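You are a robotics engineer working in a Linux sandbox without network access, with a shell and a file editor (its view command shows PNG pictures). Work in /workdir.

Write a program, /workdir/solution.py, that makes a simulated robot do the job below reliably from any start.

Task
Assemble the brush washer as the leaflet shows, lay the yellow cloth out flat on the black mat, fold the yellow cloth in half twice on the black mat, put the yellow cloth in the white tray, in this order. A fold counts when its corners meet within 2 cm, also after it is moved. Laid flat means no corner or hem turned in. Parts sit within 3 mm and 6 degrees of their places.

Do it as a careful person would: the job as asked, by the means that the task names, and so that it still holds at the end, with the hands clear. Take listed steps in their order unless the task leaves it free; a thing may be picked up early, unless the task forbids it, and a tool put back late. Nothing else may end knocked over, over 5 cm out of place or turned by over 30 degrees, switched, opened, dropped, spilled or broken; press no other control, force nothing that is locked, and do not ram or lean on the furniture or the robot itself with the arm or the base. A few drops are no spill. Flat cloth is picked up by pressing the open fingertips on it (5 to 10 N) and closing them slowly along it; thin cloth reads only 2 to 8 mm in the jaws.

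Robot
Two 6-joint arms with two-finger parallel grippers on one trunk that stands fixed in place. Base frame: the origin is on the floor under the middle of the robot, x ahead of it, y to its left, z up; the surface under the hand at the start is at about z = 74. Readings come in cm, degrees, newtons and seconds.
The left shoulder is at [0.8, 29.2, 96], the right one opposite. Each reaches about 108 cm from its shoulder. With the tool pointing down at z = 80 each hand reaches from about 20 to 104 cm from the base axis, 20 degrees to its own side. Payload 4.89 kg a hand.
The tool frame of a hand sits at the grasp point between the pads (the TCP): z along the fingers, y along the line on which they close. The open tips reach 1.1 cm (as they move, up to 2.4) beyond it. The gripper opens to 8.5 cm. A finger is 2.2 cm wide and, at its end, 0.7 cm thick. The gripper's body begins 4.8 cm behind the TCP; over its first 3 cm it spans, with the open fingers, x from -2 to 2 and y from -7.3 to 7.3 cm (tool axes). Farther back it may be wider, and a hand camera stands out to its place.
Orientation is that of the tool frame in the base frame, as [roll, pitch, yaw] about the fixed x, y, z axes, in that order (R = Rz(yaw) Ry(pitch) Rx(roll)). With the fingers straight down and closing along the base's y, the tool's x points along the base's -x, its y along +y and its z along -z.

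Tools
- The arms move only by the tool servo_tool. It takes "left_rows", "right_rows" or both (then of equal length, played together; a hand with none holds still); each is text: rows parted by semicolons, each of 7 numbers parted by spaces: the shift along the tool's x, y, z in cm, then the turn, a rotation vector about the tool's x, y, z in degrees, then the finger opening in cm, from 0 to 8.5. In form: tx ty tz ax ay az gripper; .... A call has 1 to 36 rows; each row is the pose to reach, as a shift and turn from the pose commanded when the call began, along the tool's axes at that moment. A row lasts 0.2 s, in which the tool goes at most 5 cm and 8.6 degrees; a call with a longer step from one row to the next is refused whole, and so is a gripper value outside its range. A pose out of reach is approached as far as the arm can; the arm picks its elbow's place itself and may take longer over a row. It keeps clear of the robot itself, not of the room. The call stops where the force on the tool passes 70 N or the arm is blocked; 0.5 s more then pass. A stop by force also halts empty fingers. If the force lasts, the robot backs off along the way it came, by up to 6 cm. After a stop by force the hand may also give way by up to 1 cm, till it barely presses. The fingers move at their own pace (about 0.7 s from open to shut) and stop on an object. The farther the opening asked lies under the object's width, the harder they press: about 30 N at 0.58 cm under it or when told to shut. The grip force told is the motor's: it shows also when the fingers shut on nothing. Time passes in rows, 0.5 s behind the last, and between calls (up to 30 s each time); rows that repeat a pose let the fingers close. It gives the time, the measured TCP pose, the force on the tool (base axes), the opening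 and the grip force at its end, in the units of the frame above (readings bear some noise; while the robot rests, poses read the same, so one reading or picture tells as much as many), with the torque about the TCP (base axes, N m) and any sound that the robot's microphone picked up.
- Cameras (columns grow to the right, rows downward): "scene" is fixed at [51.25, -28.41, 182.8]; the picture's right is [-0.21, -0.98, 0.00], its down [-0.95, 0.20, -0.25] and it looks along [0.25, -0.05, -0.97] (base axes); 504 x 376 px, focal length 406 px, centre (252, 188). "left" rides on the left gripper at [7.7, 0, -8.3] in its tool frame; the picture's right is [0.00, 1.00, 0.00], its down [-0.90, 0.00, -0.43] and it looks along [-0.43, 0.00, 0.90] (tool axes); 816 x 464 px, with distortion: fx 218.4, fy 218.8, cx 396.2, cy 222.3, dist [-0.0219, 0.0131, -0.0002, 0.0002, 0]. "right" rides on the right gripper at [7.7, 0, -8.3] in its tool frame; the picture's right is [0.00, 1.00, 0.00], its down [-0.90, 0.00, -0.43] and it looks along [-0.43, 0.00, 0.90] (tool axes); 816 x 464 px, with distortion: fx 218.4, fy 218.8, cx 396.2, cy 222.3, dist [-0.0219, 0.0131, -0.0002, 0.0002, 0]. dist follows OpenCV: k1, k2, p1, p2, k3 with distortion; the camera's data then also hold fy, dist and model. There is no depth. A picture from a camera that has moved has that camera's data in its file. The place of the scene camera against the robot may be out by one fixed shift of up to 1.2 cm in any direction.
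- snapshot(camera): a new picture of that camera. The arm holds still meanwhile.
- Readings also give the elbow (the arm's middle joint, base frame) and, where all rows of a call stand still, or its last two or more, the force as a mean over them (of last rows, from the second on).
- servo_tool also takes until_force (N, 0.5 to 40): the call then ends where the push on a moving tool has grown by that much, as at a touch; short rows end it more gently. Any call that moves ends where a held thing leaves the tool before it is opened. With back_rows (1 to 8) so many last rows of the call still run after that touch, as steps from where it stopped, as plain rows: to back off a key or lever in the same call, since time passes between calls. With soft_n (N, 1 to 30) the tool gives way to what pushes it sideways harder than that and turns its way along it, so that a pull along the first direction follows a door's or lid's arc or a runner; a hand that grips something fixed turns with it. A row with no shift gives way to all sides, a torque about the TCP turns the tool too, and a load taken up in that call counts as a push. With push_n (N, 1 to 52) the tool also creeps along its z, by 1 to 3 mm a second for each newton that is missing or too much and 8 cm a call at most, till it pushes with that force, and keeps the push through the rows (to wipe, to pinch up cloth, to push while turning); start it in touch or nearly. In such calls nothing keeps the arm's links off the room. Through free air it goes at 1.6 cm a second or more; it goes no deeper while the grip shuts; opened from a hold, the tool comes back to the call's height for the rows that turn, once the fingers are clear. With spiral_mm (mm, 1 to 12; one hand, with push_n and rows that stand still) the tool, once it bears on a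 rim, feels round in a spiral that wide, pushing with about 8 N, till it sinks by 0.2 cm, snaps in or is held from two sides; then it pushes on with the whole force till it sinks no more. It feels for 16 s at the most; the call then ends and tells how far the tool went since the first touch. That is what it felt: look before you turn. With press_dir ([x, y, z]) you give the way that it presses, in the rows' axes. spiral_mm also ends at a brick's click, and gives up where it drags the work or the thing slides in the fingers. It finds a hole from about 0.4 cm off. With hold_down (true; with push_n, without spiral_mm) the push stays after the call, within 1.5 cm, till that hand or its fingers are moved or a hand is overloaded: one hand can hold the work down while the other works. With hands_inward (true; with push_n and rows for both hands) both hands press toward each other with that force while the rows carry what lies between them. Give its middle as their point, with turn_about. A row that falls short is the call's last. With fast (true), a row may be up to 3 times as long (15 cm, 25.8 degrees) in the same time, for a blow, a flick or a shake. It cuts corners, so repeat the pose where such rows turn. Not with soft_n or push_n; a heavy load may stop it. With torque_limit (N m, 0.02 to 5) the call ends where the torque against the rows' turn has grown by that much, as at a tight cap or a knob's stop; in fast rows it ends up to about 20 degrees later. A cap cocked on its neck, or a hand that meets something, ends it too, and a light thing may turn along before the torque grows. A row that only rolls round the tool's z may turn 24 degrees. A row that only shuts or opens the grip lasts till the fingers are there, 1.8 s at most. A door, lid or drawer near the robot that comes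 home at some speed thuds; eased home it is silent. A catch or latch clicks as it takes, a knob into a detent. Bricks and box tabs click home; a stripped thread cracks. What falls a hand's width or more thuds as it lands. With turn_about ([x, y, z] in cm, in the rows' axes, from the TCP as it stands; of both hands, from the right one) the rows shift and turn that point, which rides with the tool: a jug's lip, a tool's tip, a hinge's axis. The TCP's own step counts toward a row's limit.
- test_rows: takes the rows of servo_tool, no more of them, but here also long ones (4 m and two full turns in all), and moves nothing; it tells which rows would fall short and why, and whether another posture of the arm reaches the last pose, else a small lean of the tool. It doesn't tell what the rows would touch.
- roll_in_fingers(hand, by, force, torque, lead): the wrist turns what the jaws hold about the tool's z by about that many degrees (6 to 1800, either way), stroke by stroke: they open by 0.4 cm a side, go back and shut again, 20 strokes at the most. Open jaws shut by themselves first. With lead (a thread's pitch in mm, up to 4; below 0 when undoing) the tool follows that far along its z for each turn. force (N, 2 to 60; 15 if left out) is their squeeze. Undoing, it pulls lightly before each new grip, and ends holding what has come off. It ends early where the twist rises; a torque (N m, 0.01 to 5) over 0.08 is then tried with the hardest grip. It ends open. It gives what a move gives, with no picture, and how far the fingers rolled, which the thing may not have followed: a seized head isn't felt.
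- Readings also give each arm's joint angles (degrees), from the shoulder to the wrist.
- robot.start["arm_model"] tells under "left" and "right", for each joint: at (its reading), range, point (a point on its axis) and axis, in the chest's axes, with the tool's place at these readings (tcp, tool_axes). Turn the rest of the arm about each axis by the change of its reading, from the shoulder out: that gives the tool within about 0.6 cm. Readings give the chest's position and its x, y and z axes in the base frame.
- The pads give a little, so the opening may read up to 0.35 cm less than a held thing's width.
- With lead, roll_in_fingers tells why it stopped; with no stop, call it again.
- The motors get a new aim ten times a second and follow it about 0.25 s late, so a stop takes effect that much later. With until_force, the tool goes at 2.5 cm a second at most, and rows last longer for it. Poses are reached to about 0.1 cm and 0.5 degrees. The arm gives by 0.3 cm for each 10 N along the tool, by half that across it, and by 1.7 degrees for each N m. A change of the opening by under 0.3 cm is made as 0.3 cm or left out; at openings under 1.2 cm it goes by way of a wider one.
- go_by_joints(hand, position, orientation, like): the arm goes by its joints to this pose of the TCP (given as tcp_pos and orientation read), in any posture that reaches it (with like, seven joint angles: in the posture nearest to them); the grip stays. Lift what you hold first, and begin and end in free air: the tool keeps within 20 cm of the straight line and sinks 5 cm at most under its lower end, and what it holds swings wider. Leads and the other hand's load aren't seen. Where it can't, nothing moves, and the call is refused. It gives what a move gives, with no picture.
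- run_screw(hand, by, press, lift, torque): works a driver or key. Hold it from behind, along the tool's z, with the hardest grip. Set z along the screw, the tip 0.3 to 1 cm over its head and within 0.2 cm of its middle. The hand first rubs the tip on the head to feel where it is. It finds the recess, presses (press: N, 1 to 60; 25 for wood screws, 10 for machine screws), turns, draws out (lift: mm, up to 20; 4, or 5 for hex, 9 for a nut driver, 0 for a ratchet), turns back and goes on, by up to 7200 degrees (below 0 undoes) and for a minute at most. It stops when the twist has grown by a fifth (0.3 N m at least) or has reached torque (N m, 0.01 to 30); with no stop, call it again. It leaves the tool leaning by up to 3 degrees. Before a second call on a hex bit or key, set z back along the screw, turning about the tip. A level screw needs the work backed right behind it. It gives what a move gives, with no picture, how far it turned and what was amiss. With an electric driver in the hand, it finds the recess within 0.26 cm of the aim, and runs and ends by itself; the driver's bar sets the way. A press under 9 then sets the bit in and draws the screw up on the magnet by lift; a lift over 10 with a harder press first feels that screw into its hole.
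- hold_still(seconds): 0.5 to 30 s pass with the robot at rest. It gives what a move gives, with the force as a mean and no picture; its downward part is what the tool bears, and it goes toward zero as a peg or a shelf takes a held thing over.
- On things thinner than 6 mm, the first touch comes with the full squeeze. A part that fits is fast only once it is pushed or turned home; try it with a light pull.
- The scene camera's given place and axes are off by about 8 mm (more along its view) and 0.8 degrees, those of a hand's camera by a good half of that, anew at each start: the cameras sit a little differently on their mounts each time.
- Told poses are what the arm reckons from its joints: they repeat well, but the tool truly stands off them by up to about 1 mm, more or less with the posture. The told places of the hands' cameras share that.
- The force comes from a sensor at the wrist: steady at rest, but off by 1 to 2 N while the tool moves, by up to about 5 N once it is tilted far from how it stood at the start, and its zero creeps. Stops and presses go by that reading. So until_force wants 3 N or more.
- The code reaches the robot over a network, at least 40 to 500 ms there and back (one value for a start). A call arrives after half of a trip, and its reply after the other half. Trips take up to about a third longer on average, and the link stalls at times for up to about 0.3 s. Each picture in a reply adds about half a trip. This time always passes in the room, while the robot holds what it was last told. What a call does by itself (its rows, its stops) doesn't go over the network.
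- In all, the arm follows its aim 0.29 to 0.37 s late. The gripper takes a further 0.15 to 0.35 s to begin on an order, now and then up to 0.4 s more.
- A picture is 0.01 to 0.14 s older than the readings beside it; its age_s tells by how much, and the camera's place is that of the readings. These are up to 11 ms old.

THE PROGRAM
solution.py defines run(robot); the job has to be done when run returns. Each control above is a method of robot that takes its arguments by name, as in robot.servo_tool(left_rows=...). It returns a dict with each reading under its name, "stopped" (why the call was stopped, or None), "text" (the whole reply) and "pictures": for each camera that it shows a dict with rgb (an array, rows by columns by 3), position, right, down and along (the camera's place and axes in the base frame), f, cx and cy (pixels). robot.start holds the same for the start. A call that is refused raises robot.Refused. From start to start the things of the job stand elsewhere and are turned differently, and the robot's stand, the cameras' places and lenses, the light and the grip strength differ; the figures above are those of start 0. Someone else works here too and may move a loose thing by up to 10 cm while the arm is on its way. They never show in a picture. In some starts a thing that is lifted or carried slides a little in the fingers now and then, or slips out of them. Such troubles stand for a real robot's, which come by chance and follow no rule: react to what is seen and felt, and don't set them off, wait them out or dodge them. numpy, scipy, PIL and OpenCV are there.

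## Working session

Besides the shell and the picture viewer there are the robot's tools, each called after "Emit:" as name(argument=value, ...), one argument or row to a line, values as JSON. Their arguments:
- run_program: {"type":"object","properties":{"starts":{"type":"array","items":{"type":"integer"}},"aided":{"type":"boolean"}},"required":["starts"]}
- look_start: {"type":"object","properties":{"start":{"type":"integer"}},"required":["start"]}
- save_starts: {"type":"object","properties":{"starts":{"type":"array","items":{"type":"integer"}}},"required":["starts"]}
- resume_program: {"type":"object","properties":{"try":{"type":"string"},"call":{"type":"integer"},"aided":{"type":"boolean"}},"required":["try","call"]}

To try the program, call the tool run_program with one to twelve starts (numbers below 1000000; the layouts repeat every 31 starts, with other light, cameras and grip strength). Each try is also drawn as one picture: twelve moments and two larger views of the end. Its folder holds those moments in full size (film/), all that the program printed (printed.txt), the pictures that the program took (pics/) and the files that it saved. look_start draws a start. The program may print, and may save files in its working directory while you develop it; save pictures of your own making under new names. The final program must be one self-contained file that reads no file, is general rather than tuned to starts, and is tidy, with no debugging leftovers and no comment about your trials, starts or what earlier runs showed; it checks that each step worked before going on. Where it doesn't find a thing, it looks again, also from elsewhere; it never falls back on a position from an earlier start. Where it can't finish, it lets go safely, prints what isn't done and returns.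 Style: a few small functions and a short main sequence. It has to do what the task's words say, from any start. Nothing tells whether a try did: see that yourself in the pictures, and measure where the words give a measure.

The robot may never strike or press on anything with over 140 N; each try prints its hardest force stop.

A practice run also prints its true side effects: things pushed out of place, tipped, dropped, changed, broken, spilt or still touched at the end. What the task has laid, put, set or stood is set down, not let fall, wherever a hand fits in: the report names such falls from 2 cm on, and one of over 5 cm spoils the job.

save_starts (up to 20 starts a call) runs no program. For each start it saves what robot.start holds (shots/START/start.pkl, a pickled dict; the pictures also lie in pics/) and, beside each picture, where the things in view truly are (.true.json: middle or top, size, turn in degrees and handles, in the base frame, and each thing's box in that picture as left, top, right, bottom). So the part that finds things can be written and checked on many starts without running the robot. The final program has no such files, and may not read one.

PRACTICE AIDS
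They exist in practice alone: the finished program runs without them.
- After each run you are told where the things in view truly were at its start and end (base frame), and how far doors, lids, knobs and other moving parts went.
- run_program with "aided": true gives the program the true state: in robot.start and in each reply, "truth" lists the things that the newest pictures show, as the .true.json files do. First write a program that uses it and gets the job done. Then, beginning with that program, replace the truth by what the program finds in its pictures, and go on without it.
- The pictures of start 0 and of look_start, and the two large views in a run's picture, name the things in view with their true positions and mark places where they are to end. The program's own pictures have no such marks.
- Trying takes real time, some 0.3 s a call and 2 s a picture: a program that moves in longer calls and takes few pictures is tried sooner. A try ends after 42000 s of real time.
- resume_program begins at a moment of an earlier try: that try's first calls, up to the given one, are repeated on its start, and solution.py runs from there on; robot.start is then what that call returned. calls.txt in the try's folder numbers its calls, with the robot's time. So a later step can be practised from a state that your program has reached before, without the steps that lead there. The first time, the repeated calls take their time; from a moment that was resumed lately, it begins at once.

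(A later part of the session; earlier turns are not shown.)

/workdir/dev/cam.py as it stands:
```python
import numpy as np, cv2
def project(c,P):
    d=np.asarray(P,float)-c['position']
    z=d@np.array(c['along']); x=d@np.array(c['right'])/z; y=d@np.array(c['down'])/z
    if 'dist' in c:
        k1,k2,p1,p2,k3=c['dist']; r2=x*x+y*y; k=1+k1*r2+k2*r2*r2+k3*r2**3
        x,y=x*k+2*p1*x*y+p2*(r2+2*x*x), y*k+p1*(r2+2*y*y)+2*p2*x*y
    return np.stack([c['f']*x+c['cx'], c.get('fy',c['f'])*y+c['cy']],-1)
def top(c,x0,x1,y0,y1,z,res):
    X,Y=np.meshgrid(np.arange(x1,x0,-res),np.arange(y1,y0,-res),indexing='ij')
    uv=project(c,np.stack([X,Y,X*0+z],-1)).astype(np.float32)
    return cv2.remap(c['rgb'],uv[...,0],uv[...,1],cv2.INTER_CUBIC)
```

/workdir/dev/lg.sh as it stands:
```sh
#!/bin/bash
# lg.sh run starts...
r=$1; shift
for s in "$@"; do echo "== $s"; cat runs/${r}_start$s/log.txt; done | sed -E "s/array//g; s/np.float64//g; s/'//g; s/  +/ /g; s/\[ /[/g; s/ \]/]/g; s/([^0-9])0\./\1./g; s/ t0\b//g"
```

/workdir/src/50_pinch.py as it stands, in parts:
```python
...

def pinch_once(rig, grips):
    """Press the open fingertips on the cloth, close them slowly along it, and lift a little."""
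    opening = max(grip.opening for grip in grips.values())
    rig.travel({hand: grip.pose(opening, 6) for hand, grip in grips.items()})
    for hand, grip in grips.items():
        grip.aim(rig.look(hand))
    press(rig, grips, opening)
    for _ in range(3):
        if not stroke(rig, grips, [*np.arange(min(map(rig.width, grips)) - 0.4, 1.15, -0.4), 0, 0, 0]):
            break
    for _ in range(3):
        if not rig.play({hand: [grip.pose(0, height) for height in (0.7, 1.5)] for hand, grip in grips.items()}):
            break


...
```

Emit:
run_program(
  starts=[2,3,4,6,10,13,14,20,21,24,25,30],
  aided=true,
)

```text
start 2: the program ran to its end; ended at 440 s after 199 calls; force stops 0; side effects: none; picture: runs/012_start2/film.png
truly, at the start (base frame, cm): brush washer base middle [77.4, -1.0, 75.1], turned 80.0 degrees; rinsing tank middle [97.3, 5.1, 76.2], turned -111.0 degrees; scrubbing plate middle [90.2, -3.6, 76.9], turned -139.0 degrees; notched brush rest middle [63.1, 2.0, 76.0], turned 159.0 degrees; yellow cloth middle [76.8, -36.0, 76.1], its own corners [[78.8, -34.5, 74.3], [85.7, -38.9, 74.3], [68.5, -42.4, 74.3], [68.2, -25.2, 74.4]], 28% lying open; black mat top [78.8, -32.7, 74.2], turned -90.0 degrees; white tray top [81.1, -69.1, 74.4], turned -96.0 degrees
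truly, at the end (base frame, cm): brush washer base middle [77.4, -1.0, 75.1], turned 80.0 degrees; rinsing tank middle [97.3, 5.1, 76.2], turned -111.0 degrees; scrubbing plate middle [90.2, -3.6, 76.9], turned -139.0 degrees; notched brush rest middle [63.1, 2.0, 76.0], turned 159.0 degrees; yellow cloth middle [80.5, -68.8, 75.6], its own corners [[84.4, -67.1, 74.7], [72.0, -72.3, 75.3], [70.8, -59.7, 76.2], [71.4, -65.6, 74.8]], 29% lying open; black mat top [78.8, -32.7, 74.2], turned -90.0 degrees; white tray top [81.1, -69.1, 74.4], turned -96.0 degrees; white tray middle [81.1, -69.1, 75.0], turned -96.0 degrees

start 3: the program ran to its end; ended at 281 s after 167 calls; force stops 0; side effects: none; picture: runs/012_start3/film.png
truly, at the start (base frame, cm): brush washer base middle [79.3, -4.2, 75.1], turned 172.0 degrees; rinsing tank middle [77.7, 6.8, 76.2], turned 46.0 degrees; scrubbing plate middle [96.3, -2.1, 76.9], turned -111.0 degrees; notched brush rest middle [63.7, -6.1, 76.0], turned 18.0 degrees; yellow cloth middle [75.8, -39.8, 75.8], its own corners [[77.2, -36.4, 74.3], [82.3, -41.8, 74.3], [69.0, -48.9, 74.3], [64.2, -30.6, 74.3]], 29% lying open; black mat top [78.8, -32.7, 74.2], turned -90.0 degrees; white tray top [77.0, -70.5, 74.4], turned -90.0 degrees
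truly, at the end (base frame, cm): brush washer base middle [79.3, -4.2, 75.1], turned 172.0 degrees; rinsing tank middle [77.7, 6.8, 76.2], turned 46.0 degrees; scrubbing plate middle [96.3, -2.1, 76.9], turned -111.0 degrees; notched brush rest middle [63.7, -6.1, 76.0], turned 18.0 degrees; yellow cloth middle [83.1, -34.8, 74.9], its own corners [[75.2, -36.0, 74.4], [81.8, -47.8, 75.0], [74.2, -29.1, 75.5], [87.1, -18.3, 75.5]], 45% lying open; black mat top [78.8, -32.7, 74.2], turned -90.0 degrees; white tray top [77.0, -70.5, 74.4], turned -90.0 degrees; brush washer leaflet middle [113.8, -8.1, 87.3], turned -86.0 degrees

start 4: the program ran to its end; ended at 207 s after 100 calls; force stops 0; side effects: none; picture: runs/012_start4/film.png
truly, at the start (base frame, cm): brush washer base middle [95.9, -5.4, 75.1], turned 36.0 degrees; rinsing tank middle [74.0, -1.4, 76.2], turned 67.0 degrees; scrubbing plate middle [89.9, 7.4, 76.9], turned -108.0 degrees; notched brush rest middle [61.6, 4.5, 76.0], turned 134.0 degrees; yellow cloth middle [77.4, -35.5, 75.9], its own corners [[77.7, -32.4, 74.3], [82.9, -37.8, 74.3], [68.5, -41.6, 74.3], [68.2, -24.4, 74.4]], 31% lying open; black mat top [78.8, -32.7, 74.2], turned -90.0 degrees; white tray top [81.1, -68.4, 74.4], turned -83.0 degrees; sepia wash bottle cap middle [76.2, 82.3, 82.2], turned -89.0 degrees; grey paint bottle cap middle [74.1, 85.5, 84.5], turned -84.0 degrees; sepia wash bottle middle [76.2, 82.3, 79.4], turned -89.0 degrees; thin dark resin sliver middle [65.3, 86.7, 76.1], turned -60.0 degrees; grey paint bottle middle [74.1, 85.5, 80.5], turned -84.0 degrees; green paintbrush middle [58.5, 89.8, 76.3], turned -62.0 degrees; black paint bottle cap middle [71.5,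 91.9, 82.3], turned 94.0 degrees; black paint bottle middle [71.5, 91.9, 79.4], turned 94.0 degrees; yellow flat paintbrush middle [76.7, 87.1, 76.5], turned 156.0 degrees
truly, at the end (base frame, cm): brush washer base middle [95.9, -5.4, 75.1], turned 36.0 degrees; rinsing tank middle [74.0, -1.4, 76.2], turned 67.0 degrees; scrubbing plate middle [89.9, 7.4, 76.9], turned -108.0 degrees; notched brush rest middle [61.6, 4.5, 76.0], turned 134.0 degrees; yellow cloth middle [76.1, -24.5, 74.9], its own corners [[61.7, -14.4, 74.3], [62.4, -35.6, 75.3], [91.7, -35.6, 74.8], [84.4, -14.1, 75.4]], 69% lying open; black mat top [78.8, -32.7, 74.2], turned -90.0 degrees; white tray top [81.1, -68.4, 74.4], turned -83.0 degrees; brush washer leaflet middle [114.6, -11.4, 87.3], turned -88.0 degrees

start 6: the program ran to its end; ended at 357 s after 166 calls; force stops 0; side effects: none; picture: runs/012_start6/film.png
truly, at the start (base frame, cm): brush washer base middle [78.7, 4.7, 75.1], turned 57.0 degrees; rinsing tank middle [72.9, -10.4, 76.3], turned -130.0 degrees; scrubbing plate middle [65.7, 0.1, 76.9], turned -42.0 degrees; notched brush rest middle [94.6, -1.1, 76.0], turned 25.0 degrees; yellow cloth middle [75.8, -28.9, 76.0], its own corners [[78.2, -25.5, 74.3], [81.0, -32.3, 74.3], [66.4, -36.9, 74.3], [67.7, -15.9, 74.5]], 36% lying open; black mat top [78.8, -32.7, 74.2], turned -90.0 degrees; white tray top [78.5, -69.9, 74.4], turned -84.0 degrees; white tray middle [78.5, -69.9, 75.0], turned -84.0 degrees
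truly, at the end (base frame, cm): brush washer base middle [78.7, 4.7, 75.1], turned 57.0 degrees; rinsing tank middle [72.9, -10.4, 76.3], turned -130.0 degrees; scrubbing plate middle [65.7, 0.1, 76.9], turned -42.0 degrees; notched brush rest middle [94.6, -1.1, 76.0], turned 25.0 degrees; yellow cloth middle [79.9, -70.9, 75.3], its own corners [[68.3, -74.8, 76.5], [72.9, -66.1, 75.9], [70.8, -67.5, 76.6], [84.7, -62.9, 74.9]], 26% lying open; black mat top [78.8, -32.7, 74.2], turned -90.0 degrees; white tray top [78.5, -69.9, 74.4], turned -84.0 degrees; white tray middle [78.5, -69.9, 75.0], turned -84.0 degrees

start 10: the program ran to its end; ended at 335 s after 173 calls; force stops 0; side effects: wiping cloth is still touched; picture: runs/012_start10/film.png
truly, at the start (base frame, cm): brush washer base middle [65.8, -6.0, 75.1], turned 90.0 degrees; rinsing tank middle [83.0, -2.3, 76.2], turned -106.0 degrees; scrubbing plate middle [95.2, 4.9, 76.9], turned -68.0 degrees; notched brush rest middle [75.8, 8.2, 76.0], turned 83.0 degrees; yellow cloth middle [77.4, -27.8, 76.1], its own corners [[77.7, -25.7, 74.3], [85.7, -29.8, 74.3], [71.3, -37.2, 74.3], [67.0, -18.4, 74.3]], 31% lying open; black mat top [78.8, -32.7, 74.2], turned -90.0 degrees; white tray top [82.2, -67.7, 74.4], turned -87.0 degrees; white tray middle [82.2, -67.7, 75.0], turned -87.0 degrees
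truly, at the end (base frame, cm): brush washer base middle [65.8, -6.0, 75.1], turned 90.0 degrees; rinsing tank middle [83.0, -2.3, 76.2], turned -106.0 degrees; scrubbing plate middle [95.2, 4.9, 76.9], turned -68.0 degrees; notched brush rest middle [75.8, 8.2, 76.0], turned 83.0 degrees; yellow cloth middle [75.3, -23.2, 80.1], its own corners [[80.1, -20.8, 76.5], [60.9, -18.6, 82.7], [74.1, -38.9, 75.6], [80.5, -18.4, 74.3]], 44% lying open; black mat top [78.8, -32.7, 74.2], turned -90.0 degrees; white tray top [82.2, -67.7, 74.4], turned -87.0 degrees; brush washer leaflet middle [111.8, -13.6, 87.3], turned -90.0 degrees

start 13: the program ran to its end; ended at 202 s after 106 calls; force stops 0; side effects: none; picture: runs/012_start13/film.png
truly, at the start (base frame, cm): brush washer base middle [71.6, 2.9, 75.1], turned 167.0 degrees; rinsing tank middle [95.8, 2.1, 76.2], turned -77.0 degrees; scrubbing plate middle [79.7, -6.2, 76.9], turned -69.0 degrees; notched brush rest middle [83.2, 1.7, 76.0], turned -48.0 degrees; yellow cloth middle [77.7, -30.5, 75.8], its own corners [[77.1, -28.9, 74.3], [84.1, -30.0, 74.3], [72.6, -41.5, 74.3], [65.3, -22.8, 74.3]], 33% lying open; black mat top [78.8, -32.7, 74.2], turned -90.0 degrees; white tray top [73.1, -67.8, 74.4], turned -82.0 degrees; white tray middle [73.1, -67.8, 75.0], turned -82.0 degrees
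truly, at the end (base frame, cm): brush washer base middle [71.6, 2.9, 75.1], turned 167.0 degrees; rinsing tank middle [95.8, 2.1, 76.2], turned -77.0 degrees; scrubbing plate middle [79.7, -6.2, 76.9], turned -69.0 degrees; notched brush rest middle [83.2, 1.7, 76.0], turned -48.0 degrees; yellow cloth middle [77.3, -26.1, 74.9], its own corners [[66.1, -14.0, 74.4], [66.1, -41.0, 75.3], [94.7, -35.3, 74.3], [79.7, -14.6, 74.3]], 73% lying open; black mat top [78.8, -32.7, 74.2], turned -90.0 degrees; white tray top [73.1, -67.8, 74.4], turned -82.0 degrees; brush washer leaflet middle [114.0, -18.1, 87.3], turned -86.0 degrees

start 14: the program ran to its end; ended at 309 s after 149 calls; force stops 0; side effects: none; picture: runs/012_start14/film.png
truly, at the start (base frame, cm): brush washer base middle [65.7, -6.8, 75.1], turned 150.0 degrees; rinsing tank middle [89.3, -8.2, 76.2], turned -153.0 degrees; scrubbing plate middle [80.8, -13.7, 76.9], turned 180.0 degrees; notched brush rest middle [91.4, 0.2, 76.0], turned 134.0 degrees; yellow cloth middle [81.9, -36.6, 75.6], its own corners [[83.5, -34.8, 74.3], [87.0, -41.1, 74.3], [71.2, -40.3, 74.3], [75.9, -23.7, 74.4]], 29% lying open; black mat top [78.8, -37.7, 74.2], turned -90.0 degrees; white tray top [72.1, -73.2, 74.4], turned -90.0 degrees
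truly, at the end (base frame, cm): brush washer base middle [65.7, -6.8, 75.1], turned 150.0 degrees; rinsing tank middle [89.3, -8.2, 76.2], turned -153.0 degrees; scrubbing plate middle [80.8, -13.7, 76.9], turned 180.0 degrees; notched brush rest middle [91.4, 0.2, 76.0], turned 134.0 degrees; yellow cloth middle [72.4, -73.7, 75.4], its own corners [[64.2, -67.5, 74.6], [68.3, -67.2, 75.6], [73.3, -71.1, 74.8], [61.1, -77.8, 76.5]], 29% lying open; black mat top [78.8, -37.7, 74.2], turned -90.0 degrees; white tray top [72.1, -73.2, 74.4], turned -90.0 degrees; white tray middle [72.1, -73.2, 75.0], turned -90.0 degrees

start 20: the program ran to its end; ended at 98 s after 52 calls; force stops 0; side effects: none; picture: runs/012_start20/film.png
truly, at the start (base frame, cm): brush washer base middle [66.7, -9.2, 75.2], turned -75.0 degrees; rinsing tank middle [65.3, 4.6, 76.2], turned -132.0 degrees; scrubbing plate middle [94.7, -1.1, 76.9], turned 76.0 degrees; notched brush rest middle [85.7, 4.9, 76.0], turned 149.0 degrees; yellow cloth middle [82.8, -37.5, 76.3], its own corners [[82.5, -33.9, 74.3], [89.5, -36.7, 74.3], [77.6, -48.2, 74.3], [70.1, -30.7, 74.5]], 31% lying open; black mat top [78.8, -32.7, 74.2], turned -90.0 degrees; white tray top [80.7, -66.8, 74.4], turned -92.0 degrees
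truly, at the end (base frame, cm): brush washer base middle [66.7, -9.2, 75.2], turned -75.0 degrees; rinsing tank middle [65.3, 4.6, 76.2], turned -132.0 degrees; scrubbing plate middle [94.7, -1.1, 76.9], turned 76.0 degrees; notched brush rest middle [85.7, 4.9, 76.0], turned 149.0 degrees; yellow cloth middle [60.7, -15.2, 75.7], its own corners [[57.0, -5.6, 74.1], [61.2, -30.0, 74.6], [59.6, -24.4, 76.5], [57.9, -6.7, 74.3]], 25% lying open; black mat top [78.8, -32.7, 74.2], turned -90.0 degrees; white tray top [80.7, -66.8, 74.4], turned -92.0 degrees; brush washer leaflet middle [111.7, -20.2, 87.3], turned -91.0 degrees

start 21: the program ran to its end; ended at 398 s after 197 calls; force stops 0; side effects: none; picture: runs/012_start21/film.png
truly, at the start (base frame, cm): brush washer base middle [81.4, -2.9, 75.1], turned -48.0 degrees; rinsing tank middle [76.4, 10.6, 76.2], turned -136.0 degrees; scrubbing plate middle [96.4, 3.6, 76.9], turned 142.0 degrees; notched brush rest middle [67.8, 6.1, 76.0], turned 63.0 degrees; yellow cloth middle [80.6, -29.9, 75.9], its own corners [[80.0, -26.3, 74.3], [86.4, -29.6, 74.3], [75.0, -39.9, 74.3], [67.1, -23.5, 74.3]], 33% lying open; black mat top [78.8, -32.7, 74.2], turned -90.0 degrees; white tray top [79.6, -68.9, 74.4], turned -76.0 degrees; white tray middle [79.6, -68.9, 75.0], turned -76.0 degrees
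truly, at the end (base frame, cm): brush washer base middle [81.4, -2.9, 75.1], turned -48.0 degrees; rinsing tank middle [76.4, 10.6, 76.2], turned -136.0 degrees; scrubbing plate middle [96.4, 3.6, 76.9], turned 142.0 degrees; notched brush rest middle [67.8, 6.1, 76.0], turned 63.0 degrees; yellow cloth middle [77.3, -27.1, 74.6], its own corners [[80.1, -18.7, 74.5], [63.1, -19.4, 74.5], [69.5, -45.7, 74.7], [88.4, -32.9, 77.9]], 79% lying open; black mat top [78.8, -32.7, 74.2], turned -90.0 degrees; white tray top [79.6, -68.9, 74.4], turned -76.0 degrees; brush washer leaflet middle [113.4, -12.4, 87.3], turned -85.0 degrees

start 24: the program ran to its end; ended at 271 s after 138 calls; force stops 0; side effects: none; picture: runs/012_start24/film.png
truly, at the start (base frame, cm): brush washer base middle [62.8, -8.1, 75.1], turned -179.0 degrees; rinsing tank middle [79.1, -2.5, 76.2], turned -82.0 degrees; scrubbing plate middle [69.9, 11.1, 76.9], turned 108.0 degrees; notched brush rest middle [69.4, 0.4, 76.0], turned 97.0 degrees; yellow cloth middle [79.3, -35.6, 76.0], its own corners [[78.9, -32.8, 74.6], [84.4, -36.6, 74.3], [73.1, -44.7, 74.3], [66.3, -28.5, 74.4]], 33% lying open; black mat top [78.8, -32.7, 74.2], turned -90.0 degrees; white tray top [81.8, -70.2, 74.4], turned -83.0 degrees; white tray middle [81.8, -70.2, 75.0], turned -83.0 degrees
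truly, at the end (base frame, cm): brush washer base middle [62.8, -8.1, 75.1], turned -179.0 degrees; rinsing tank middle [79.1, -2.5, 76.2], turned -82.0 degrees; scrubbing plate middle [69.9, 11.1, 76.9], turned 108.0 degrees; notched brush rest middle [69.4, 0.4, 76.0], turned 97.0 degrees; yellow cloth middle [77.3, -72.0, 75.9], its own corners [[73.4, -63.0, 75.3], [71.4, -67.8, 76.9], [74.0, -72.3, 75.6], [69.1, -82.0, 74.1]], 31% lying open; black mat top [78.8, -32.7, 74.2], turned -90.0 degrees; white tray top [81.8, -70.2, 74.4], turned -83.0 degrees; white tray middle [81.8, -70.2, 75.0], turned -83.0 degrees

start 25: the program ran to its end; ended at 112 s after 61 calls; force stops 0; side effects: none; picture: runs/012_start25/film.png
truly, at the start (base frame, cm): brush washer base middle [92.8, 1.1, 75.1], turned -14.0 degrees; rinsing tank middle [79.9, -7.9, 76.2], turned -124.0 degrees; scrubbing plate middle [76.5, 3.7, 76.9], turned 176.0 degrees; notched brush rest middle [63.2, 10.2, 76.0], turned -126.0 degrees; yellow cloth middle [80.5, -28.7, 76.0], its own corners [[79.8, -28.2, 74.3], [86.4, -30.3, 74.3], [75.7, -38.8, 74.3], [67.7, -22.2, 74.4]], 31% lying open; black mat top [78.8, -32.7, 74.2], turned -90.0 degrees; white tray top [79.3, -70.5, 74.4], turned -93.0 degrees
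truly, at the end (base frame, cm): brush washer base middle [92.8, 1.1, 75.1], turned -14.0 degrees; rinsing tank middle [79.9, -7.9, 76.2], turned -124.0 degrees; scrubbing plate middle [76.5, 3.7, 76.9], turned 176.0 degrees; notched brush rest middle [63.2, 10.2, 76.0], turned -126.0 degrees; yellow cloth middle [59.4, -15.6, 74.9], its own corners [[61.9, -9.5, 74.1], [61.2, -32.1, 74.3], [60.3, -24.7, 74.5], [63.2, -11.8, 77.2]], 32% lying open; black mat top [78.8, -32.7, 74.2], turned -90.0 degrees; white tray top [79.3, -70.5, 74.4], turned -93.0 degrees; brush washer leaflet middle [112.6, -8.6, 87.3], turned -89.0 degrees

start 30: the program ran to its end; ended at 278 s after 160 calls; force stops 0; side effects: none; picture: runs/012_start30/film.png
truly, at the start (base frame, cm): brush washer base middle [78.3, -6.8, 75.1], turned -92.0 degrees; rinsing tank middle [98.0, 2.1, 76.2], turned 46.0 degrees; scrubbing plate middle [76.1, 4.2, 76.9], turned -57.0 degrees; notched brush rest middle [90.2, -10.4, 76.0], turned 21.0 degrees; yellow cloth middle [82.6, -39.1, 76.1], its own corners [[84.7, -37.3, 74.3], [88.0, -43.2, 74.3], [73.0, -41.4, 74.3], [73.9, -27.8, 74.4]], 26% lying open; black mat top [78.8, -37.7, 74.2], turned -90.0 degrees; white tray top [77.1, -74.4, 74.4], turned -104.0 degrees
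truly, at the end (base frame, cm): brush washer base middle [78.3, -6.8, 75.1], turned -92.0 degrees; rinsing tank middle [98.0, 2.1, 76.2], turned 46.0 degrees; scrubbing plate middle [76.1, 4.2, 76.9], turned -57.0 degrees; notched brush rest middle [90.2, -10.4, 76.0], turned 21.0 degrees; yellow cloth middle [71.6, -23.1, 75.2], its own corners [[75.9, -29.4, 76.2], [65.5, -29.9, 74.3], [55.4, -22.7, 75.2], [63.0, -19.8, 74.6]], 35% lying open; black mat top [78.8, -37.7, 74.2], turned -90.0 degrees; white tray top [77.1, -74.4, 74.4], turned -104.0 degrees; brush washer leaflet middle [114.8, -13.3, 87.3], turned -90.0 degrees
```

```bash
cd /workdir; for s in 2 3 4 6 10 13; do dev/lg.sh 012 $s | grep -v "^Trying\|spread FAILED" | sed 's/the commanded pose is now the measured one//; s/pinch_once/P/' | cut -c1-200; done
```

```text
== 2
VARIANT (-1, 3.2) [True] (-1, 3.2)
#24 t57 look open .28 area .29 z [.1 .1 .1 .2]
#31 t71 P r w.29 c3[.3 2.9 -1.2] (.00:.6 .07:.2 z.27 f7 l0)
 rel 1.4,.6,.1 => 2.9,-.0,.1
#38 t81 fetch 
#40 t85 look open .35 area .36 z [.1 2.5 .6 .1]
#47 t103 P r w.15 c2[-. .1 .7] (.18:-.0 z.30 f-0 l0)
#55 t120 P l w.44 c3[3.6 -2.4 .2] (.18:.0 z.11 f4 l0)
 rel -3.5,2.5,2.2 => -3.8,3.1,2.3 | .1,-.2,1.4 => 2.4,.5,.7
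#68 t145 look open .71 area .72 z [-.1 .2 .7 2.3]
#76 t162 P l w.20 c0[-.1 . -.1] (.18:.9 .28:-.5 z-.06 f8 l0) | r w.44 c3[-2.8 3.2 -1.4] (.18:.9 .28:-.2 z.21 f6 l0)
 rel .0,-.1,1.3 => 2.2,-1.4,1.4 | -3.7,2.2,1.4 => -4.2,1.4,.8
#90 t192 look open .74 area .76 z [1.4 .2 .5 .8]
#96 t205 P r w.20 c1[.3 3.4 -1.3] (.00:-.5 z.24 f0 l0)
 rel 3.3,.6,.2 => 7.6,-.1,.2
#103 t215 fetch 
#105 t219 look open .75 area .75 z [.3 .2 .5 .8]
#112 t236 P l w.24 c1[.1 .1 .9] (.18:.2 z.10 f5 l0) | r w.15 c0[-.4 .1 1.7] (.18:.3 z.23 f0 l0)
 rel .0,.4,2.0 => 1.7,-.0,.7 | .0,.4,2.4 => 3.3,1.1,.1
GAVE UP the cloth is not laid out flat
#126 t265 look open .99 area 1.01 sides [29.4 29.8 29.4 29.8] miss [.4 1.1 .5 1.3] true [.2 .8 .5 1.8] z [.5 .4 .1 .7] [2 3 0 1]
#136 t291 P l w.29 (.00:-.0 -.00:.4 .03:-.6 -.00:-.3 z.14 f8 l0) | r w.29 (.00:-1.0 -.12:1.0 -.03:.4 -.01:.8 z.20 f7 l0)
 rel => | => 
#148 t312 look open .50 area .51 sides [30. 15.1 29.4 14.8] z [.4 .2 1.8 .6] PAIRS 2-1[-.3 .4 1.6] 1.7 3-0[-.1 .8 .2] .8
#157 t330 P r w.24 c3[4.4 -2. 1.4] c0[5.2 -2.6 -.3] (.35:.8 .45:-1.0 .36:-.8 .31:-.8 z.20 f9 l0)
#161 t346 hem [.7 5. .] -8.0
 rel 3.2,-2.4,.4 -.1,-4.5,1.1 -6.5,1.4,.2 => 3.3,-2.5,.4 -.1,-4.7,.8 -6.5,1.4,.2
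 iron -3.2,1.4,.2 3.2,-4.7,.8 6.6,-2.5,.4 => -2.9,1.3,.2 7.2,-4.3,.5 6.8,-2.8,.2
#174 t376 look open .38 area .35 z [.2 -4.6 .2 .5]
#180 t389 find_tray tray[.51 -.37 .] .5
#186 t407 P r w.40 c0[2.7 -.7 .1] (.70:.0 z.69 f-0 l0)
 rel -.8,2.8,.7 => -1.0,2.5,.5
#195 t426 look open .29 area .29 z [.5 1.1 2. .6]
#199 t440 look open .29 area .29 z [.5 1.1 2. .6]
== 3
VARIANT (.8, 4.2) [False] (-1, 3.2)
#24 t48 look open .29 area .31 z [.1 .1 .1 .1]
#30 t58 P r w.31 c3[. 3. -1.2] (.00:-.5 z.25 f0 l0)
 rel 3.1,-.0,.3 => 3.6,-.4,.3
#37 t66 fetch 
#39 t70 look open .35 area .35 z [.1 2.7 .1 .3]
#46 t85 P r w.00 c2[. 3.4 -1.2] (.00:.7 z.11 f2 l0)
#55 t98 P r w.19 c2[.2 1. -.4] (.00:-.9 z.10 f2 l0)
#63 t111 P l w.31 c3[3.9 -3. -1.] (.00:-1.0 z.27 f4 l0)
 STOP #65 stopped in row 7 (right hand): the held thing left the tool; 
 rel z [.2 .1 .6 3.6] SPREAD 12.7 xy 12.7 [[-6.5, 2.8], [1.2, .7], [2.7, -5.9], [2.8, 2.3]]
#75 t128 look open .26 area .26 sides [15.3 15.9 12.5 16.5] z [.2 .1 .6 3.6] SPREAD 12.7 xy 12.7 [[-6.5, 2.8], [1.2, .7], [2.7, -5.9], [2.8, 2.3]]
#82 t144 P r w.15 c0[-2.4 .3 -1.3] c1[5. -2.4 -1.3] (.00:1.0 z.54 f1 l0)
#90 t158 P l w.00 (.00:.8 z.42 f5 l0)
#99 t170 P l w.19 (.00:1.0 z.25 f4 l0)
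 rel => | 4.6,-4.8,.4 => 5.1,-5.4,.1
#112 t193 look open .51 area .51 z [.2 .1 .1 2.3]
#118 t203 P r w.03 c3[3.2 2.7 -.2] c0[.1 -6.4 -1.1] (.00:-.6 z.26 f7 l0)
#127 t216 P r w.25 c3[2.4 1.9 -.3] c0[-. -6. -1.1] (.00:.2 z.25 f7 l0)
 rel 1.8,2.4,.3 -3.3,4.4,.1 => 3.2,1.6,.1 -3.4,4.5,.1
#134 t224 fetch 
#136 t227 look open .36 area .36 z [.9 .1 .1 .1]
 STOP #143 stopped in row 2 (right hand): the held thing left the tool; 
#144 t242 P l w.28 c3[.9 -.5 -1.2] (.00:1.0 z.52 f0 l0) | r w.00 c1[4.7 2.5 -1.6] (.00:1.0 z.11 f6 l0)
#154 t255 P r w.25 c1[3.3 3.1 -1.2] (.00:1.0 z.14 f5 l0)
 rel -1.0,.3,.5 => -.9,-.9,1.3 | -1.8,-3.0,2.9 => -3.6,-3.7,.8
GAVE UP the cloth is not laid out flat
#167 t281 look open .45 area .46 z [.2 .8 1.3 1.3]
== 4
VARIANT (2, 5.5) [True] (-1, 3.2)
#24 t55 look open .31 area .31 z [.1 .1 .1 .2]
#32 t71 P r w.23 c3[.1 2.9 -1.3] (.00:-.8 -.10:.8 -.02:.3 z.16 f8 l0)
 rel 3.2,.2,.2 => 6.0,-.2,.3
#39 t81 fetch 
#41 t84 look open .42 area .42 z [.1 2.1 .1 .3]
#48 t98 P l w.23 c3[.2 -1.6 -1.2] (.00:-.4 z.14 f6 l0) | r w.00 c2[-.2 -4. -1.1] (.00:-.3 z.15 f5 l0)
#60 t118 P r w.23 c2[-.3 -1.8 -.6] (.00:-.7 -.09:.8 -.01:-.1 z.14 f8 l0)
 rel -1.8,-.4,.6 => -1.9,-.5,.9 | -2.3,-.0,.2 => 5.9,1.9,.7
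#73 t149 look open .97 area .98 sides [29.3 29. 29.6 30.] miss [.2 .4 -. 4.5] true [.1 .7 .4 8.6] z [.1 1.1 .7 .9] [0 1 2 3]
 iron -2.1,.3,.9 => -2.2,.2,.7
#80 t163 look open .97 area .99 sides [29.3 28.9 29.5 30.2] miss [.2 .4 . 4.6] true [.1 .7 .3 8.8] z [.1 1.1 .7 .7] [0 1 2 3]
#87 t181 P l w.16 c0[.3 2. -.8] (.00:.0 z.16 f6 l0)
#95 t197 P r w.16 c3[1. . 1.1] (.00:-.5 z.16 f7 l0)
GAVE UP a hand fell short of its pose
#100 t206 look open .69 area .71 z [.1 1.1 .6 1.2]
== 6
VARIANT (-1, 3.2) [False] (-1, 3.2)
#24 t53 look open .36 area .36 z [.1 .1 .1 .3]
#31 t71 P r w.23 c2[-.1 -.1 -.] (.18:.3 z.05 f1 l0)
#42 t92 P l w.23 c3[.1 .2 .5] (.18:-1.0 .06:.7 .12:.9 .17:-.2 z.08 f8 l0)
 rel -.2,.1,1.7 => 1.2,-.4,1.2 | -.1,.3,.8 => 2.8,.1,1.8
#55 t120 look open .98 area 1.01 sides [29.2 29.5 29.6 30.] miss [.1 .3 1.3 1.8] true [. .3 2. 2.6] z [.1 .8 1.8 1.2] [0 1 2 3]
 iron 4.5,.7,1.8 => 7.8,-.4,1.1
 iron 3.8,-1.3,1.2 => 8.7,-1.4,5.4
#67 t146 look open .95 area .97 sides [26.8 28.9 29.5 30.3] miss [-.5 .4 . 1.4] true [-.6 .3 -.3 2.] z [.1 .8 1.2 .4] [0 1 2 3]
#76 t163 P l w.20 c0[-.3 -.1 .] (.18:-1.0 .06:1.0 .15:.5 z.06 f6 l0) | r w.17 c3[.8 -.1 .3] (.18:.9 .28:1.0 .37:.0 z-.09 f8 l0)
 rel -.1,-.6,1.5 => 2.5,-.8,.4 | -.0,-.8,1.2 => 1.5,-.5,.1
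#90 t190 look open .97 area 1.00 sides [28.9 30.1 29.1 29.2] miss [-.1 -. .8 .7] true [.2 .1 1. 1.3] z [.7 1.1 .1 .4] [1 2 3 0]
 iron 5.4,-.2,.1 => 8.5,-.2,.1
#97 t204 look open 1.00 area 1.02 sides [29.5 29.9 29.8 29.4] miss [.3 -. .6 .9] true [.6 .1 1. 1.2] z [.8 1.2 .1 .1] [1 2 3 0]
#104 t223 P l w.29 (.00:.1 z.11 f5 l3) | r w.29 (.00:-.3 z.13 f2 l0)
 rel => | => 
#116 t242 look open .51 area .52 sides [30.3 15.1 29.7 14.7] z [.3 1.1 1.8 .9] PAIRS 1-0[-.5 -.2 .8] 1.0 2-3[-.3 -1. .9] 1.4
#124 t257 P r w.23 c3[4.2 -1.8 -.3] c2[5.4 -2.5 2.4] (.35:-1.0 .23:-1.0 .14:.1 z.04 f9 l0)
#128 t273 hem [-1.8 -.8 -.3] 8.0
 rel 2.4,-5.9,3.7 => 3.0,-6.2,2.9
 iron => 
#141 t296 look open .26 area .24 z [-3.4 .6 1.5 1.3]
#147 t307 find_tray tray[.05 -.23 .] -.0
#153 t323 P r w.43 c3[6.4 -.2 1.5] (.70:-.2 z.45 f1 l0)
 rel .8,6.2,1.5 => 2.2,6.4,.7
#162 t344 look open .26 area .25 z [2.3 1.7 2.4 .7]
#166 t357 look open .26 area .25 z [2.3 1.7 2.4 .7]
== 10
VARIANT (.8, 4.2) [True] (-1, 3.2)
#24 t53 look open .31 area .32 z [.1 .1 .1 .1]
#31 t69 P l w.24 c3[-.1 -.5 -1.] (.00:-.2 z.13 f4 l0)
 STOP #40 stopped in row 2 (right hand): the held thing left the tool; 
#41 t84 P r w.00 c2[-1.2 -4.5 -1.8] (.00:-1.0 -.12:-.4 z.21 f8 l0)
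#50 t98 P r w.00 c2[1.1 -3.9 -1.4] (-.12:.1 z.39 f0 l0)
#60 t115 P r w.24 c2[1.2 -1.1 -1.2] (-.12:1.0 .00:.3 z.22 f9 l0)
 rel -1.0,-.5,.5 => -.6,-.7,1.9 | -1.0,.6,.1 => 4.9,1.9,1.5
#73 t145 look open .96 area .98 sides [29.1 29.5 29.3 29.8] miss [.2 .3 1.4 2.9] true [. .2 2.2 5.3] z [.1 .4 1.5 1.9] [0 1 2 3]
 iron 4.3,.7,1.5 => 8.1,-.1,1.2
 iron 1.1,-1.3,1.4 => 3.7,-1.1,2.1
#85 t172 look open .99 area 1.02 sides [29.4 29.3 30.1 29.8] miss [. .2 .1 1.4] true [. .1 .4 3.6] z [.1 .4 1.3 2.1] [0 1 2 3]
#93 t189 P l w.00 c0[.1 3.5 -1.3] (.00:-.8 -.10:.4 z.13 f9 l0) | r w.24 c3[1.2 -.1 1.2] (.00:-.7 -.08:.5 z.18 f9 l0)
#103 t204 P l w.16 c0[.2 1.3 -1.2] (-.10:.4 z.14 f5 l0)
 STOP #105 stopped in row 14 (left hand): the held thing left the tool; 
 rel => | -.0,-1.2,3.8 => .6,-1.0,2.0
#115 t227 look open .38 area .38 z [2.2 .1 .1 2.]
#123 t243 P l w.48 c0[-3.8 4.2 .9] (.00:.1 .01:.1 z.48 f8 l0) | r w.20 c2[-.9 2.8 -.2] (.00:1.0 .12:.1 z.23 f7 l0)
 rel -6.1,-4.2,.6 => -5.8,-4.7,.9 | -2.2,1.7,2.6 => -2.5,1.2,2.0
#137 t271 look open .36 area .38 z [.9 .3 2. .1]
#144 t284 P r w.20 c0[-4.3 -4.2 -.8] (.00:-.8 -.10:-.4 z.22 f8 l0)
 rel -.6,4.1,.3 -7.2,-2.9,.1 => 1.8,4.5,.3 -7.2,-2.9,.1
#151 t293 fetch 
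#153 t296 look open .51 area .53 z [.3 .3 1.2 .1]
#161 t315 P l w.24 c1[4.5 .6 -.9] (.00:-.6 -.08:.2 z.14 f8 l0)
#169 t331 P r w.40 c0[3. 4. -.7] (.00:.4 z1.30 f4 l0)
GAVE UP a hand fell short of its pose
#173 t335 look FAILED a hand fell short of its pose
GAVE UP a hand fell short of its pose
== 13
VARIANT (2, 5.5) [False] (-1, 3.2)
#24 t52 look open .33 area .33 z [.1 .1 .1 .1]
#30 t63 P r w.25 c3[-.1 2.8 -1.2] (.00:-.6 z.17 f1 l0)
 rel 2.9,.1,.3 => 5.9,-.4,.3
#37 t72 fetch 
#39 t75 look open .41 area .40 z [.1 .1 .1 .3]
#46 t90 P l w.28 c3[.2 -1.8 -1.2] (.00:-.3 z.23 f8 l0)
 STOP #54 stopped in row 2 (right hand): the held thing left the tool; 
#55 t103 P r w.00 c2[-1.4 -3.3 -1.6] (.00:.4 z.18 f3 l0)
#64 t118 P r w.15 c2[-.3 -3.9 -1.2] (.00:-.8 z.19 f5 l0)
 rel -2.0,-.3,.4 => -2.2,-.1,.4 | -3.0,-2.0,1.5 => -2.3,-3.0,.2
#77 t147 look open .85 area .86 sides [29.3 21.1 30.5 31.5] miss [.3 .3 -.6 5.9] true [.2 .5 6.1 10.2] z [.1 1.1 .2 .4] [0 1 2 3]
#84 t163 P l w.00 c0[.1 3.7 -1.2] (.00:-.6 z.25 f8 l0)
#93 t177 P l w.15 c0[.4 2.3 -1.1] (.00:-1.0 z.26 f8 l0)
#101 t193 P r w.25 c3[3.7 .2 1.3] (.00:.2 z.15 f6 l0)
GAVE UP a hand fell short of its pose
#106 t202 look open .73 area .75 z [.2 1.1 .1 .1]
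```

```bash
cd /workdir; for s in 14 20 21 24 25 30; do dev/lg.sh 012 $s | grep -v "^Trying\|spread FAILED" | sed 's/the commanded pose is now the measured one//; s/pinch_once/P/' | cut -c1-200; done
```

```text
== 14
VARIANT (-1, 3.2) [True] (-1, 4.2)
#24 t51 look open .29 area .29 z [.1 .1 .1 .2]
#30 t61 P r w.28 (.00:.0 z.50 f0 l0)
 rel 6.7,-3.7,.2 => 6.7,-3.6,.2
#37 t71 fetch 
#39 t75 look open .35 area .36 z [.1 3.1 .1 .2]
#49 t94 P r w.24 c2[-.7 -.6 -1.] (.18:-.9 .07:.9 .15:.6 .19:.7 z.08 f7 l0)
#57 t110 P l w.24 c3[.1 . .6] (.18:-.1 z.11 f6 l0)
 rel .0,.1,1.9 => 1.5,-.5,1.1 | -1.1,-.6,.2 => 4.6,2.8,.1
#70 t141 look open .97 area 1.00 sides [29. 29.2 29.5 30.] miss [.1 .4 .7 1.7] true [-.2 .5 .7 2.4] z [.1 1.1 .1 1.1] [0 1 2 3]
 iron 4.3,.3,1.1 => 7.9,.1,.7
#77 t154 look open 1.00 area 1.02 sides [29.5 29.3 29.9 29.9] miss [. .4 .7 .1] true [-.2 .6 .8 .5] z [.1 1.1 .1 .7] [0 1 2 3]
#86 t176 P l w.24 (.00:-1.0 -.12:.2 -.10:.4 z.11 f8 l12) | r w.24 (.00:-.0 -.00:.7 .06:-.2 z.15 f8 l0)
 rel => | => 
#98 t194 look open .50 area .51 sides [29.9 14.9 29.7 14.6] z [.4 1.3 .2 .5] PAIRS 3-0[.7 .2 .1] .7 1-2[-.3 .7 1.1] 1.3
#104 t206 P r w.24 c2[6. -3.1 -1.] c1[6.6 -.5 2.3] (.35:-.0 z.28 f0 l0)
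#108 t223 hem [.3 -.1 .3] -6.4
 rel -1.2,-4.1,.3 -4.8,-2.3,.4 => -1.5,-4.4,.4 -4.8,-2.4,.3
 iron -2.5,-2.5,.3 .8,-4.5,.4 => -2.4,-2.6,.3 1.8,-4.0,.4
#121 t249 look open .31 area .30 sides [19. 17.7 14. 13.9] z [.1 .4 .3 -4.2] SPREAD 14.1 xy 13.4 [[-2.2, 5.2], [2.2, 1.0], [6.2, -.8], [-6.2, -5.5]]
#127 t261 find_tray tray[-.02 -.13 .] .5
#136 t279 P r w.44 c2[2.2 -2. -2.] c1[4.1 -5.9 -2.5] (.70:-1.0 .58:-.8 .52:-.6 .48:.1 z.20 f9 l0)
 rel -2.5,1.5,.5 => -2.8,2.2,.6
#145 t297 look open .29 area .28 sides [18.4 19.8 14.1 13.8] z [.4 1.4 .6 2.3] SPREAD 14.0 xy 13.9 [[-2.5, 3.4], [1.6, 3.7], [6.6, -.2], [-5.6, -6.9]]
#149 t309 look open .29 area .28 sides [18.7 20.4 14. 13.7] z [.4 1.4 .6 2.3] SPREAD 14.0 xy 13.9 [[-2.5, 3.4], [1.6, 3.7], [6.6, -.2], [-5.6, -6.9]]
== 20
VARIANT (.8, 4.2) [False] (-1, 4.2)
#24 t51 look open .31 area .33 z [.1 .1 .1 .3]
#30 t62 P r w.20 c3[.2 2.8 -1.3] (.00:.5 z.21 f4 l0)
 rel 3.0,.1,.3 => 5.6,-.7,.3
#37 t72 fetch 
#39 t75 look open .45 area .44 z [.1 2.8 .1 .3]
#46 t88 P l w.25 c3[-. -.6 -.8] (.00:-.7 z.18 f5 l0) | r w.12 c2[.1 -1.9 -.9] (.00:.1 z.18 f3 l0)
 STOP #50 stopped in row 7 (right hand): the held thing left the tool; 
GAVE UP stopped in row 7 (right hand): the held thing left the tool; 
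#52 t98 look open .25 area .20 sides [14. 4.7 37.6 21.] z [-.1 .4 2.3 .1] PAIRS 3-0[.9 -1.1 .2] 1.4 2-1[-1.6 5.6 1.9] 6.1
== 21
VARIANT (2, 5.5) [True] (-1, 4.2)
#24 t56 look open .33 area .34 z [.1 .1 .1 .1]
#32 t73 P r w.23 c3[-. 2.9 -1.2] (.00:-.9 -.11:1.0 -.02:.3 z.08 f8 l0)
 rel 3.1,.0,.1 => 4.6,-.1,.2
#39 t82 fetch 
#41 t86 look open .42 area .42 z [.1 .7 .1 .2]
#51 t109 P l w.23 c3[.1 -1.6 -1.1] (.00:1.0 .12:-1.0 .03:-.7 -.01:.7 z.07 f7 l0)
#59 t123 P r w.21 c2[-3.9 -3.8 -1.2] (.00:-.0 z.11 f4 l0)
 STOP #63 stopped in row 28 (right hand): the held thing left the tool; 
 rel -1.7,-.1,2.5 => -1.5,-.4,.8 | -2.8,5.6,.5 => -2.8,5.6,.5
#71 t150 look open .72 area .63 z [-4.3 -11.4 .5 .8]
#81 t172 P l w.07 (.00:-1.0 -.12:.7 -.06:1.0 .00:.9 z.03 f7 l0)
 STOP #90 stopped in row 2 (left hand): the held thing left the tool; 
#91 t189 P l w.00 (.03:-.4 z.41 f-0 l0)
#103 t210 P l w.00 (.03:-1.0 -.09:-.6 -.15:.7 -.10:.6 z-.22 f6 l0)
#108 t220 look open .72 area .63 z [-4.7 -11.5 .5 .8]
#117 t241 P l w.16 c0[-.1 5.5 -1.2] (.00:1.0 .12:1.0 .21:-.2 z-.03 f5 l0)
#126 t258 P r w.05 c3[-2.9 1.8 .8] (.00:-1.0 -.12:-.3 z.14 f6 l0)
#135 t274 P r w.23 c3[-3.3 -.2 3.5] (-.12:-.5 z.19 f-0 l0)
 rel -5.3,2.2,.1 => -5.2,2.1,.2 | -.1,3.0,4.3 => .7,3.0,3.9
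#148 t302 look open .81 area .83 z [.2 1.2 .5 3.9]
#158 t326 P l w.23 c1[.6 2.2 -1.1] (.00:1.0 .12:-.8 .05:-1.0 -.01:-.2 z.08 f7 l0)
#167 t345 P r w.00 c0[3.9 1.7 -1.1] (.00:-1.0 -.12:.4 z.11 f8 l0)
#176 t360 P r w.00 c0[3.9 1.5 -1.2] (-.12:.4 z.14 f3 l0)
#188 t382 P r w.00 c0[3.2 1.1 -1.1] (-.12:1.0 .00:.6 .05:-.9 -.00:-.7 z.11 f6 l0)
 rel 1.8,.0,.1 => 1.8,.0,.3
GAVE UP the cloth is not laid out flat
#197 t398 look open .79 area .81 z [.3 .3 .5 3.7]
== 24
VARIANT (-1, 3.2) [False] (-1, 4.2)
#24 t48 look open .33 area .35 z [.4 .1 .1 .2]
#30 t59 P r w.29 c3[-.1 2.8 -1.3] (.00:-1.0 z.25 f7 l0)
 rel 2.9,-.1,.2 => 6.4,-1.0,.2
#37 t67 fetch 
#39 t70 look open .44 area .44 z [2.5 .1 .1 .2]
#47 t83 P l w.20 c3[.1 -.1 .8] (.18:-.7 .09:.4 z.08 f8 l0) | r w.16 c2[.6 -.1 -.2] (.18:-.0 .18:-.1 z.19 f8 l0)
 rel -.1,.4,1.9 => 1.8,-.1,1.1 | .1,.9,.6 => 2.2,.8,1.2
#61 t108 look open .98 area 1.02 sides [29.4 29.5 29.7 30.] miss [.2 .4 .2 1.8] true [.1 .6 .7 2.4] z [.1 1. 1.2 1.1] [0 1 2 3]
 iron 4.1,-.1,1.1 => 7.1,-.2,.7
#68 t121 look open 1.00 area 1.03 sides [29.2 29.8 30. 29.8] miss [.1 .3 .5 -.1] true [. .5 1. .6] z [.1 1. 1.2 .7] [0 1 2 3]
#75 t144 P l w.23 (.00:.1 z.16 f5 l0) | r w.29 (.00:-.1 z.28 f7 l0)
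 rel => | => 
#87 t161 look open .51 area .52 sides [30.1 15.1 29.3 14.7] z [.7 1.5 .1 .6] PAIRS 0-3[-.4 -.2 .1] .5 1-2[. .4 1.4] 1.5
#93 t171 P r w.43 c1[4.2 -1.4 3.] c2[5.6 -3. -.8] (.35:-.3 z.30 f4 l0)
#97 t187 hem [.1 -.1 .3] -8.0
 rel -4.3,-1.7,.6 .1,-4.4,4.6 7.8,-.3,.5 => -4.2,-1.7,.7 2.9,-4.4,.9 7.8,-.3,.4
 iron z [.1 .3 1.1 .4] SPREAD 9.9 xy 9.9 [[1.4, 4.4], [-2.3, 1.1], [5.3, -2.4], [-4.6, -2.9]]
#110 t211 look open .29 area .28 sides [18.4 15.5 15.5 14.4] z [.1 .3 1.1 .4] SPREAD 9.9 xy 9.9 [[1.4, 4.4], [-2.3, 1.1], [5.3, -2.4], [-4.6, -2.9]]
#116 t222 find_tray tray[.08 -.31 .] .6
#125 t241 P r w.92 c2[2.1 -4.2 -1.6] (.70:-.6 .64:-1.0 .55:-.7 .51:-.9 z.35 f8 l0)
 rel => 
#134 t258 look open .31 area .32 z [1.1 2.7 1.4 -.1]
#138 t271 look open .31 area .32 z [1.1 2.7 1.4 -.1]
== 25
VARIANT (.8, 4.2) [True] (-1, 4.2)
#24 t50 look open .31 area .32 z [.1 .1 .1 .2]
#31 t62 P r w.24 c3[-1.2 3.8 -1.] (.00:1.0 .12:-.2 z.19 f7 l0)
 rel 3.9,-1.3,.1 => 7.6,-1.1,.2
#38 t70 fetch 
#40 t74 look open .37 area .38 z [.3 .4 .1 .2]
#48 t90 P l w.21 c3[-.2 -.8 -1.] (.00:-1.0 -.12:.1 z.05 f8 l0)
#56 t102 P r w.10 c2[-.3 -1.6 -1.2] (.00:-.5 z.18 f1 l0)
 STOP #59 stopped in row 9 (right hand): the held thing left the tool; 
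GAVE UP stopped in row 9 (right hand): the held thing left the tool; 
#61 t112 look open .32 area .23 z [-.1 .1 .3 3.]
== 30
VARIANT (2, 5.5) [False] (-1, 4.2)
#24 t49 look open .26 area .27 z [.1 .1 .1 .2]
#30 t58 P r w.26 c3[1. 3.8 -1.1] (.00:.4 z.24 f6 l0)
 rel 3.9,.9,.1 => 5.2,.4,.2
#37 t67 fetch 
#39 t70 look open .31 area .31 z [.1 2. .2 .2]
#45 t80 P r w.33 c3[.2 2.8 -1.2] (.00:1.0 z.24 f6 l0)
 rel 3.1,.1,.2 => 5.8,-.5,.3
#52 t87 fetch 
#54 t90 look open .31 area .31 z [.1 2. .5 .3]
#61 t107 P r w.00 c2[.4 2.9 .4] (.00:-.0 z1.21 f5 l0)
#70 t120 P r w.20 c2[-.9 3.6 -.2] (.00:-1.0 z.20 f4 l0)
#78 t134 P l w.23 c3[.6 -3.3 -1.8] (.00:1.0 z.66 f2 l0)
 STOP #80 stopped in row 6 (right hand): the held thing left the tool; 
 rel -2.1,.5,2.6 => -.8,.0,3.1 | -7.2,1.3,.1 => -6.8,1.2,.1
#90 t151 look open .31 area .31 z [.1 .5 .1 3.1]
#97 t165 P l w.26 c1[2.9 -1.8 -.9] c0[-3.1 1.3 -1.2] (.00:-.1 z1.17 f3 l0)
#105 t178 P r w.20 c2[.3 -2. -1.3] (.00:-.2 z.18 f4 l0)
 STOP #108 stopped in row 24 (right hand): the held thing left the tool; 
 rel -5.6,-5.4,.5 => -5.2,-5.8,1.5 | => 
#118 t209 look open .36 area .35 z [1.5 .1 .6 .8]
#125 t225 P r w.20 c2[-.5 2.8 .2] c3[.8 -4.5 -.5] (.00:.3 z.45 f0 l0)
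#133 t239 P l w.00 c3[-1.3 -1.3 -.9] (.00:-.6 z1.68 f-2 l0)
#142 t252 P l w.00 c3[-2. -1.3 -.9] (.00:.2 z1.70 f0 l0)
#151 t265 P l w.00 c3[-1.9 -1.3 -.9] (.00:-1.0 z1.69 f0 l0)
 rel -2.3,1.2,1.6 3.9,-.9,.8 => -3.0,2.3,1.0 4.4,-.9,.4
GAVE UP the cloth is not laid out flat
#160 t278 look open .35 area .34 z [2. .1 1. .4]
```

```bash
cd /workdir; S=225 FLOW=1 python3 dev/sheet.py 'look' 8 runs/012_start2 runs/012_start6 runs/012_start14 runs/012_start24 runs/012_start4 runs/012_start13 && echo ok
```

```text
ok
```

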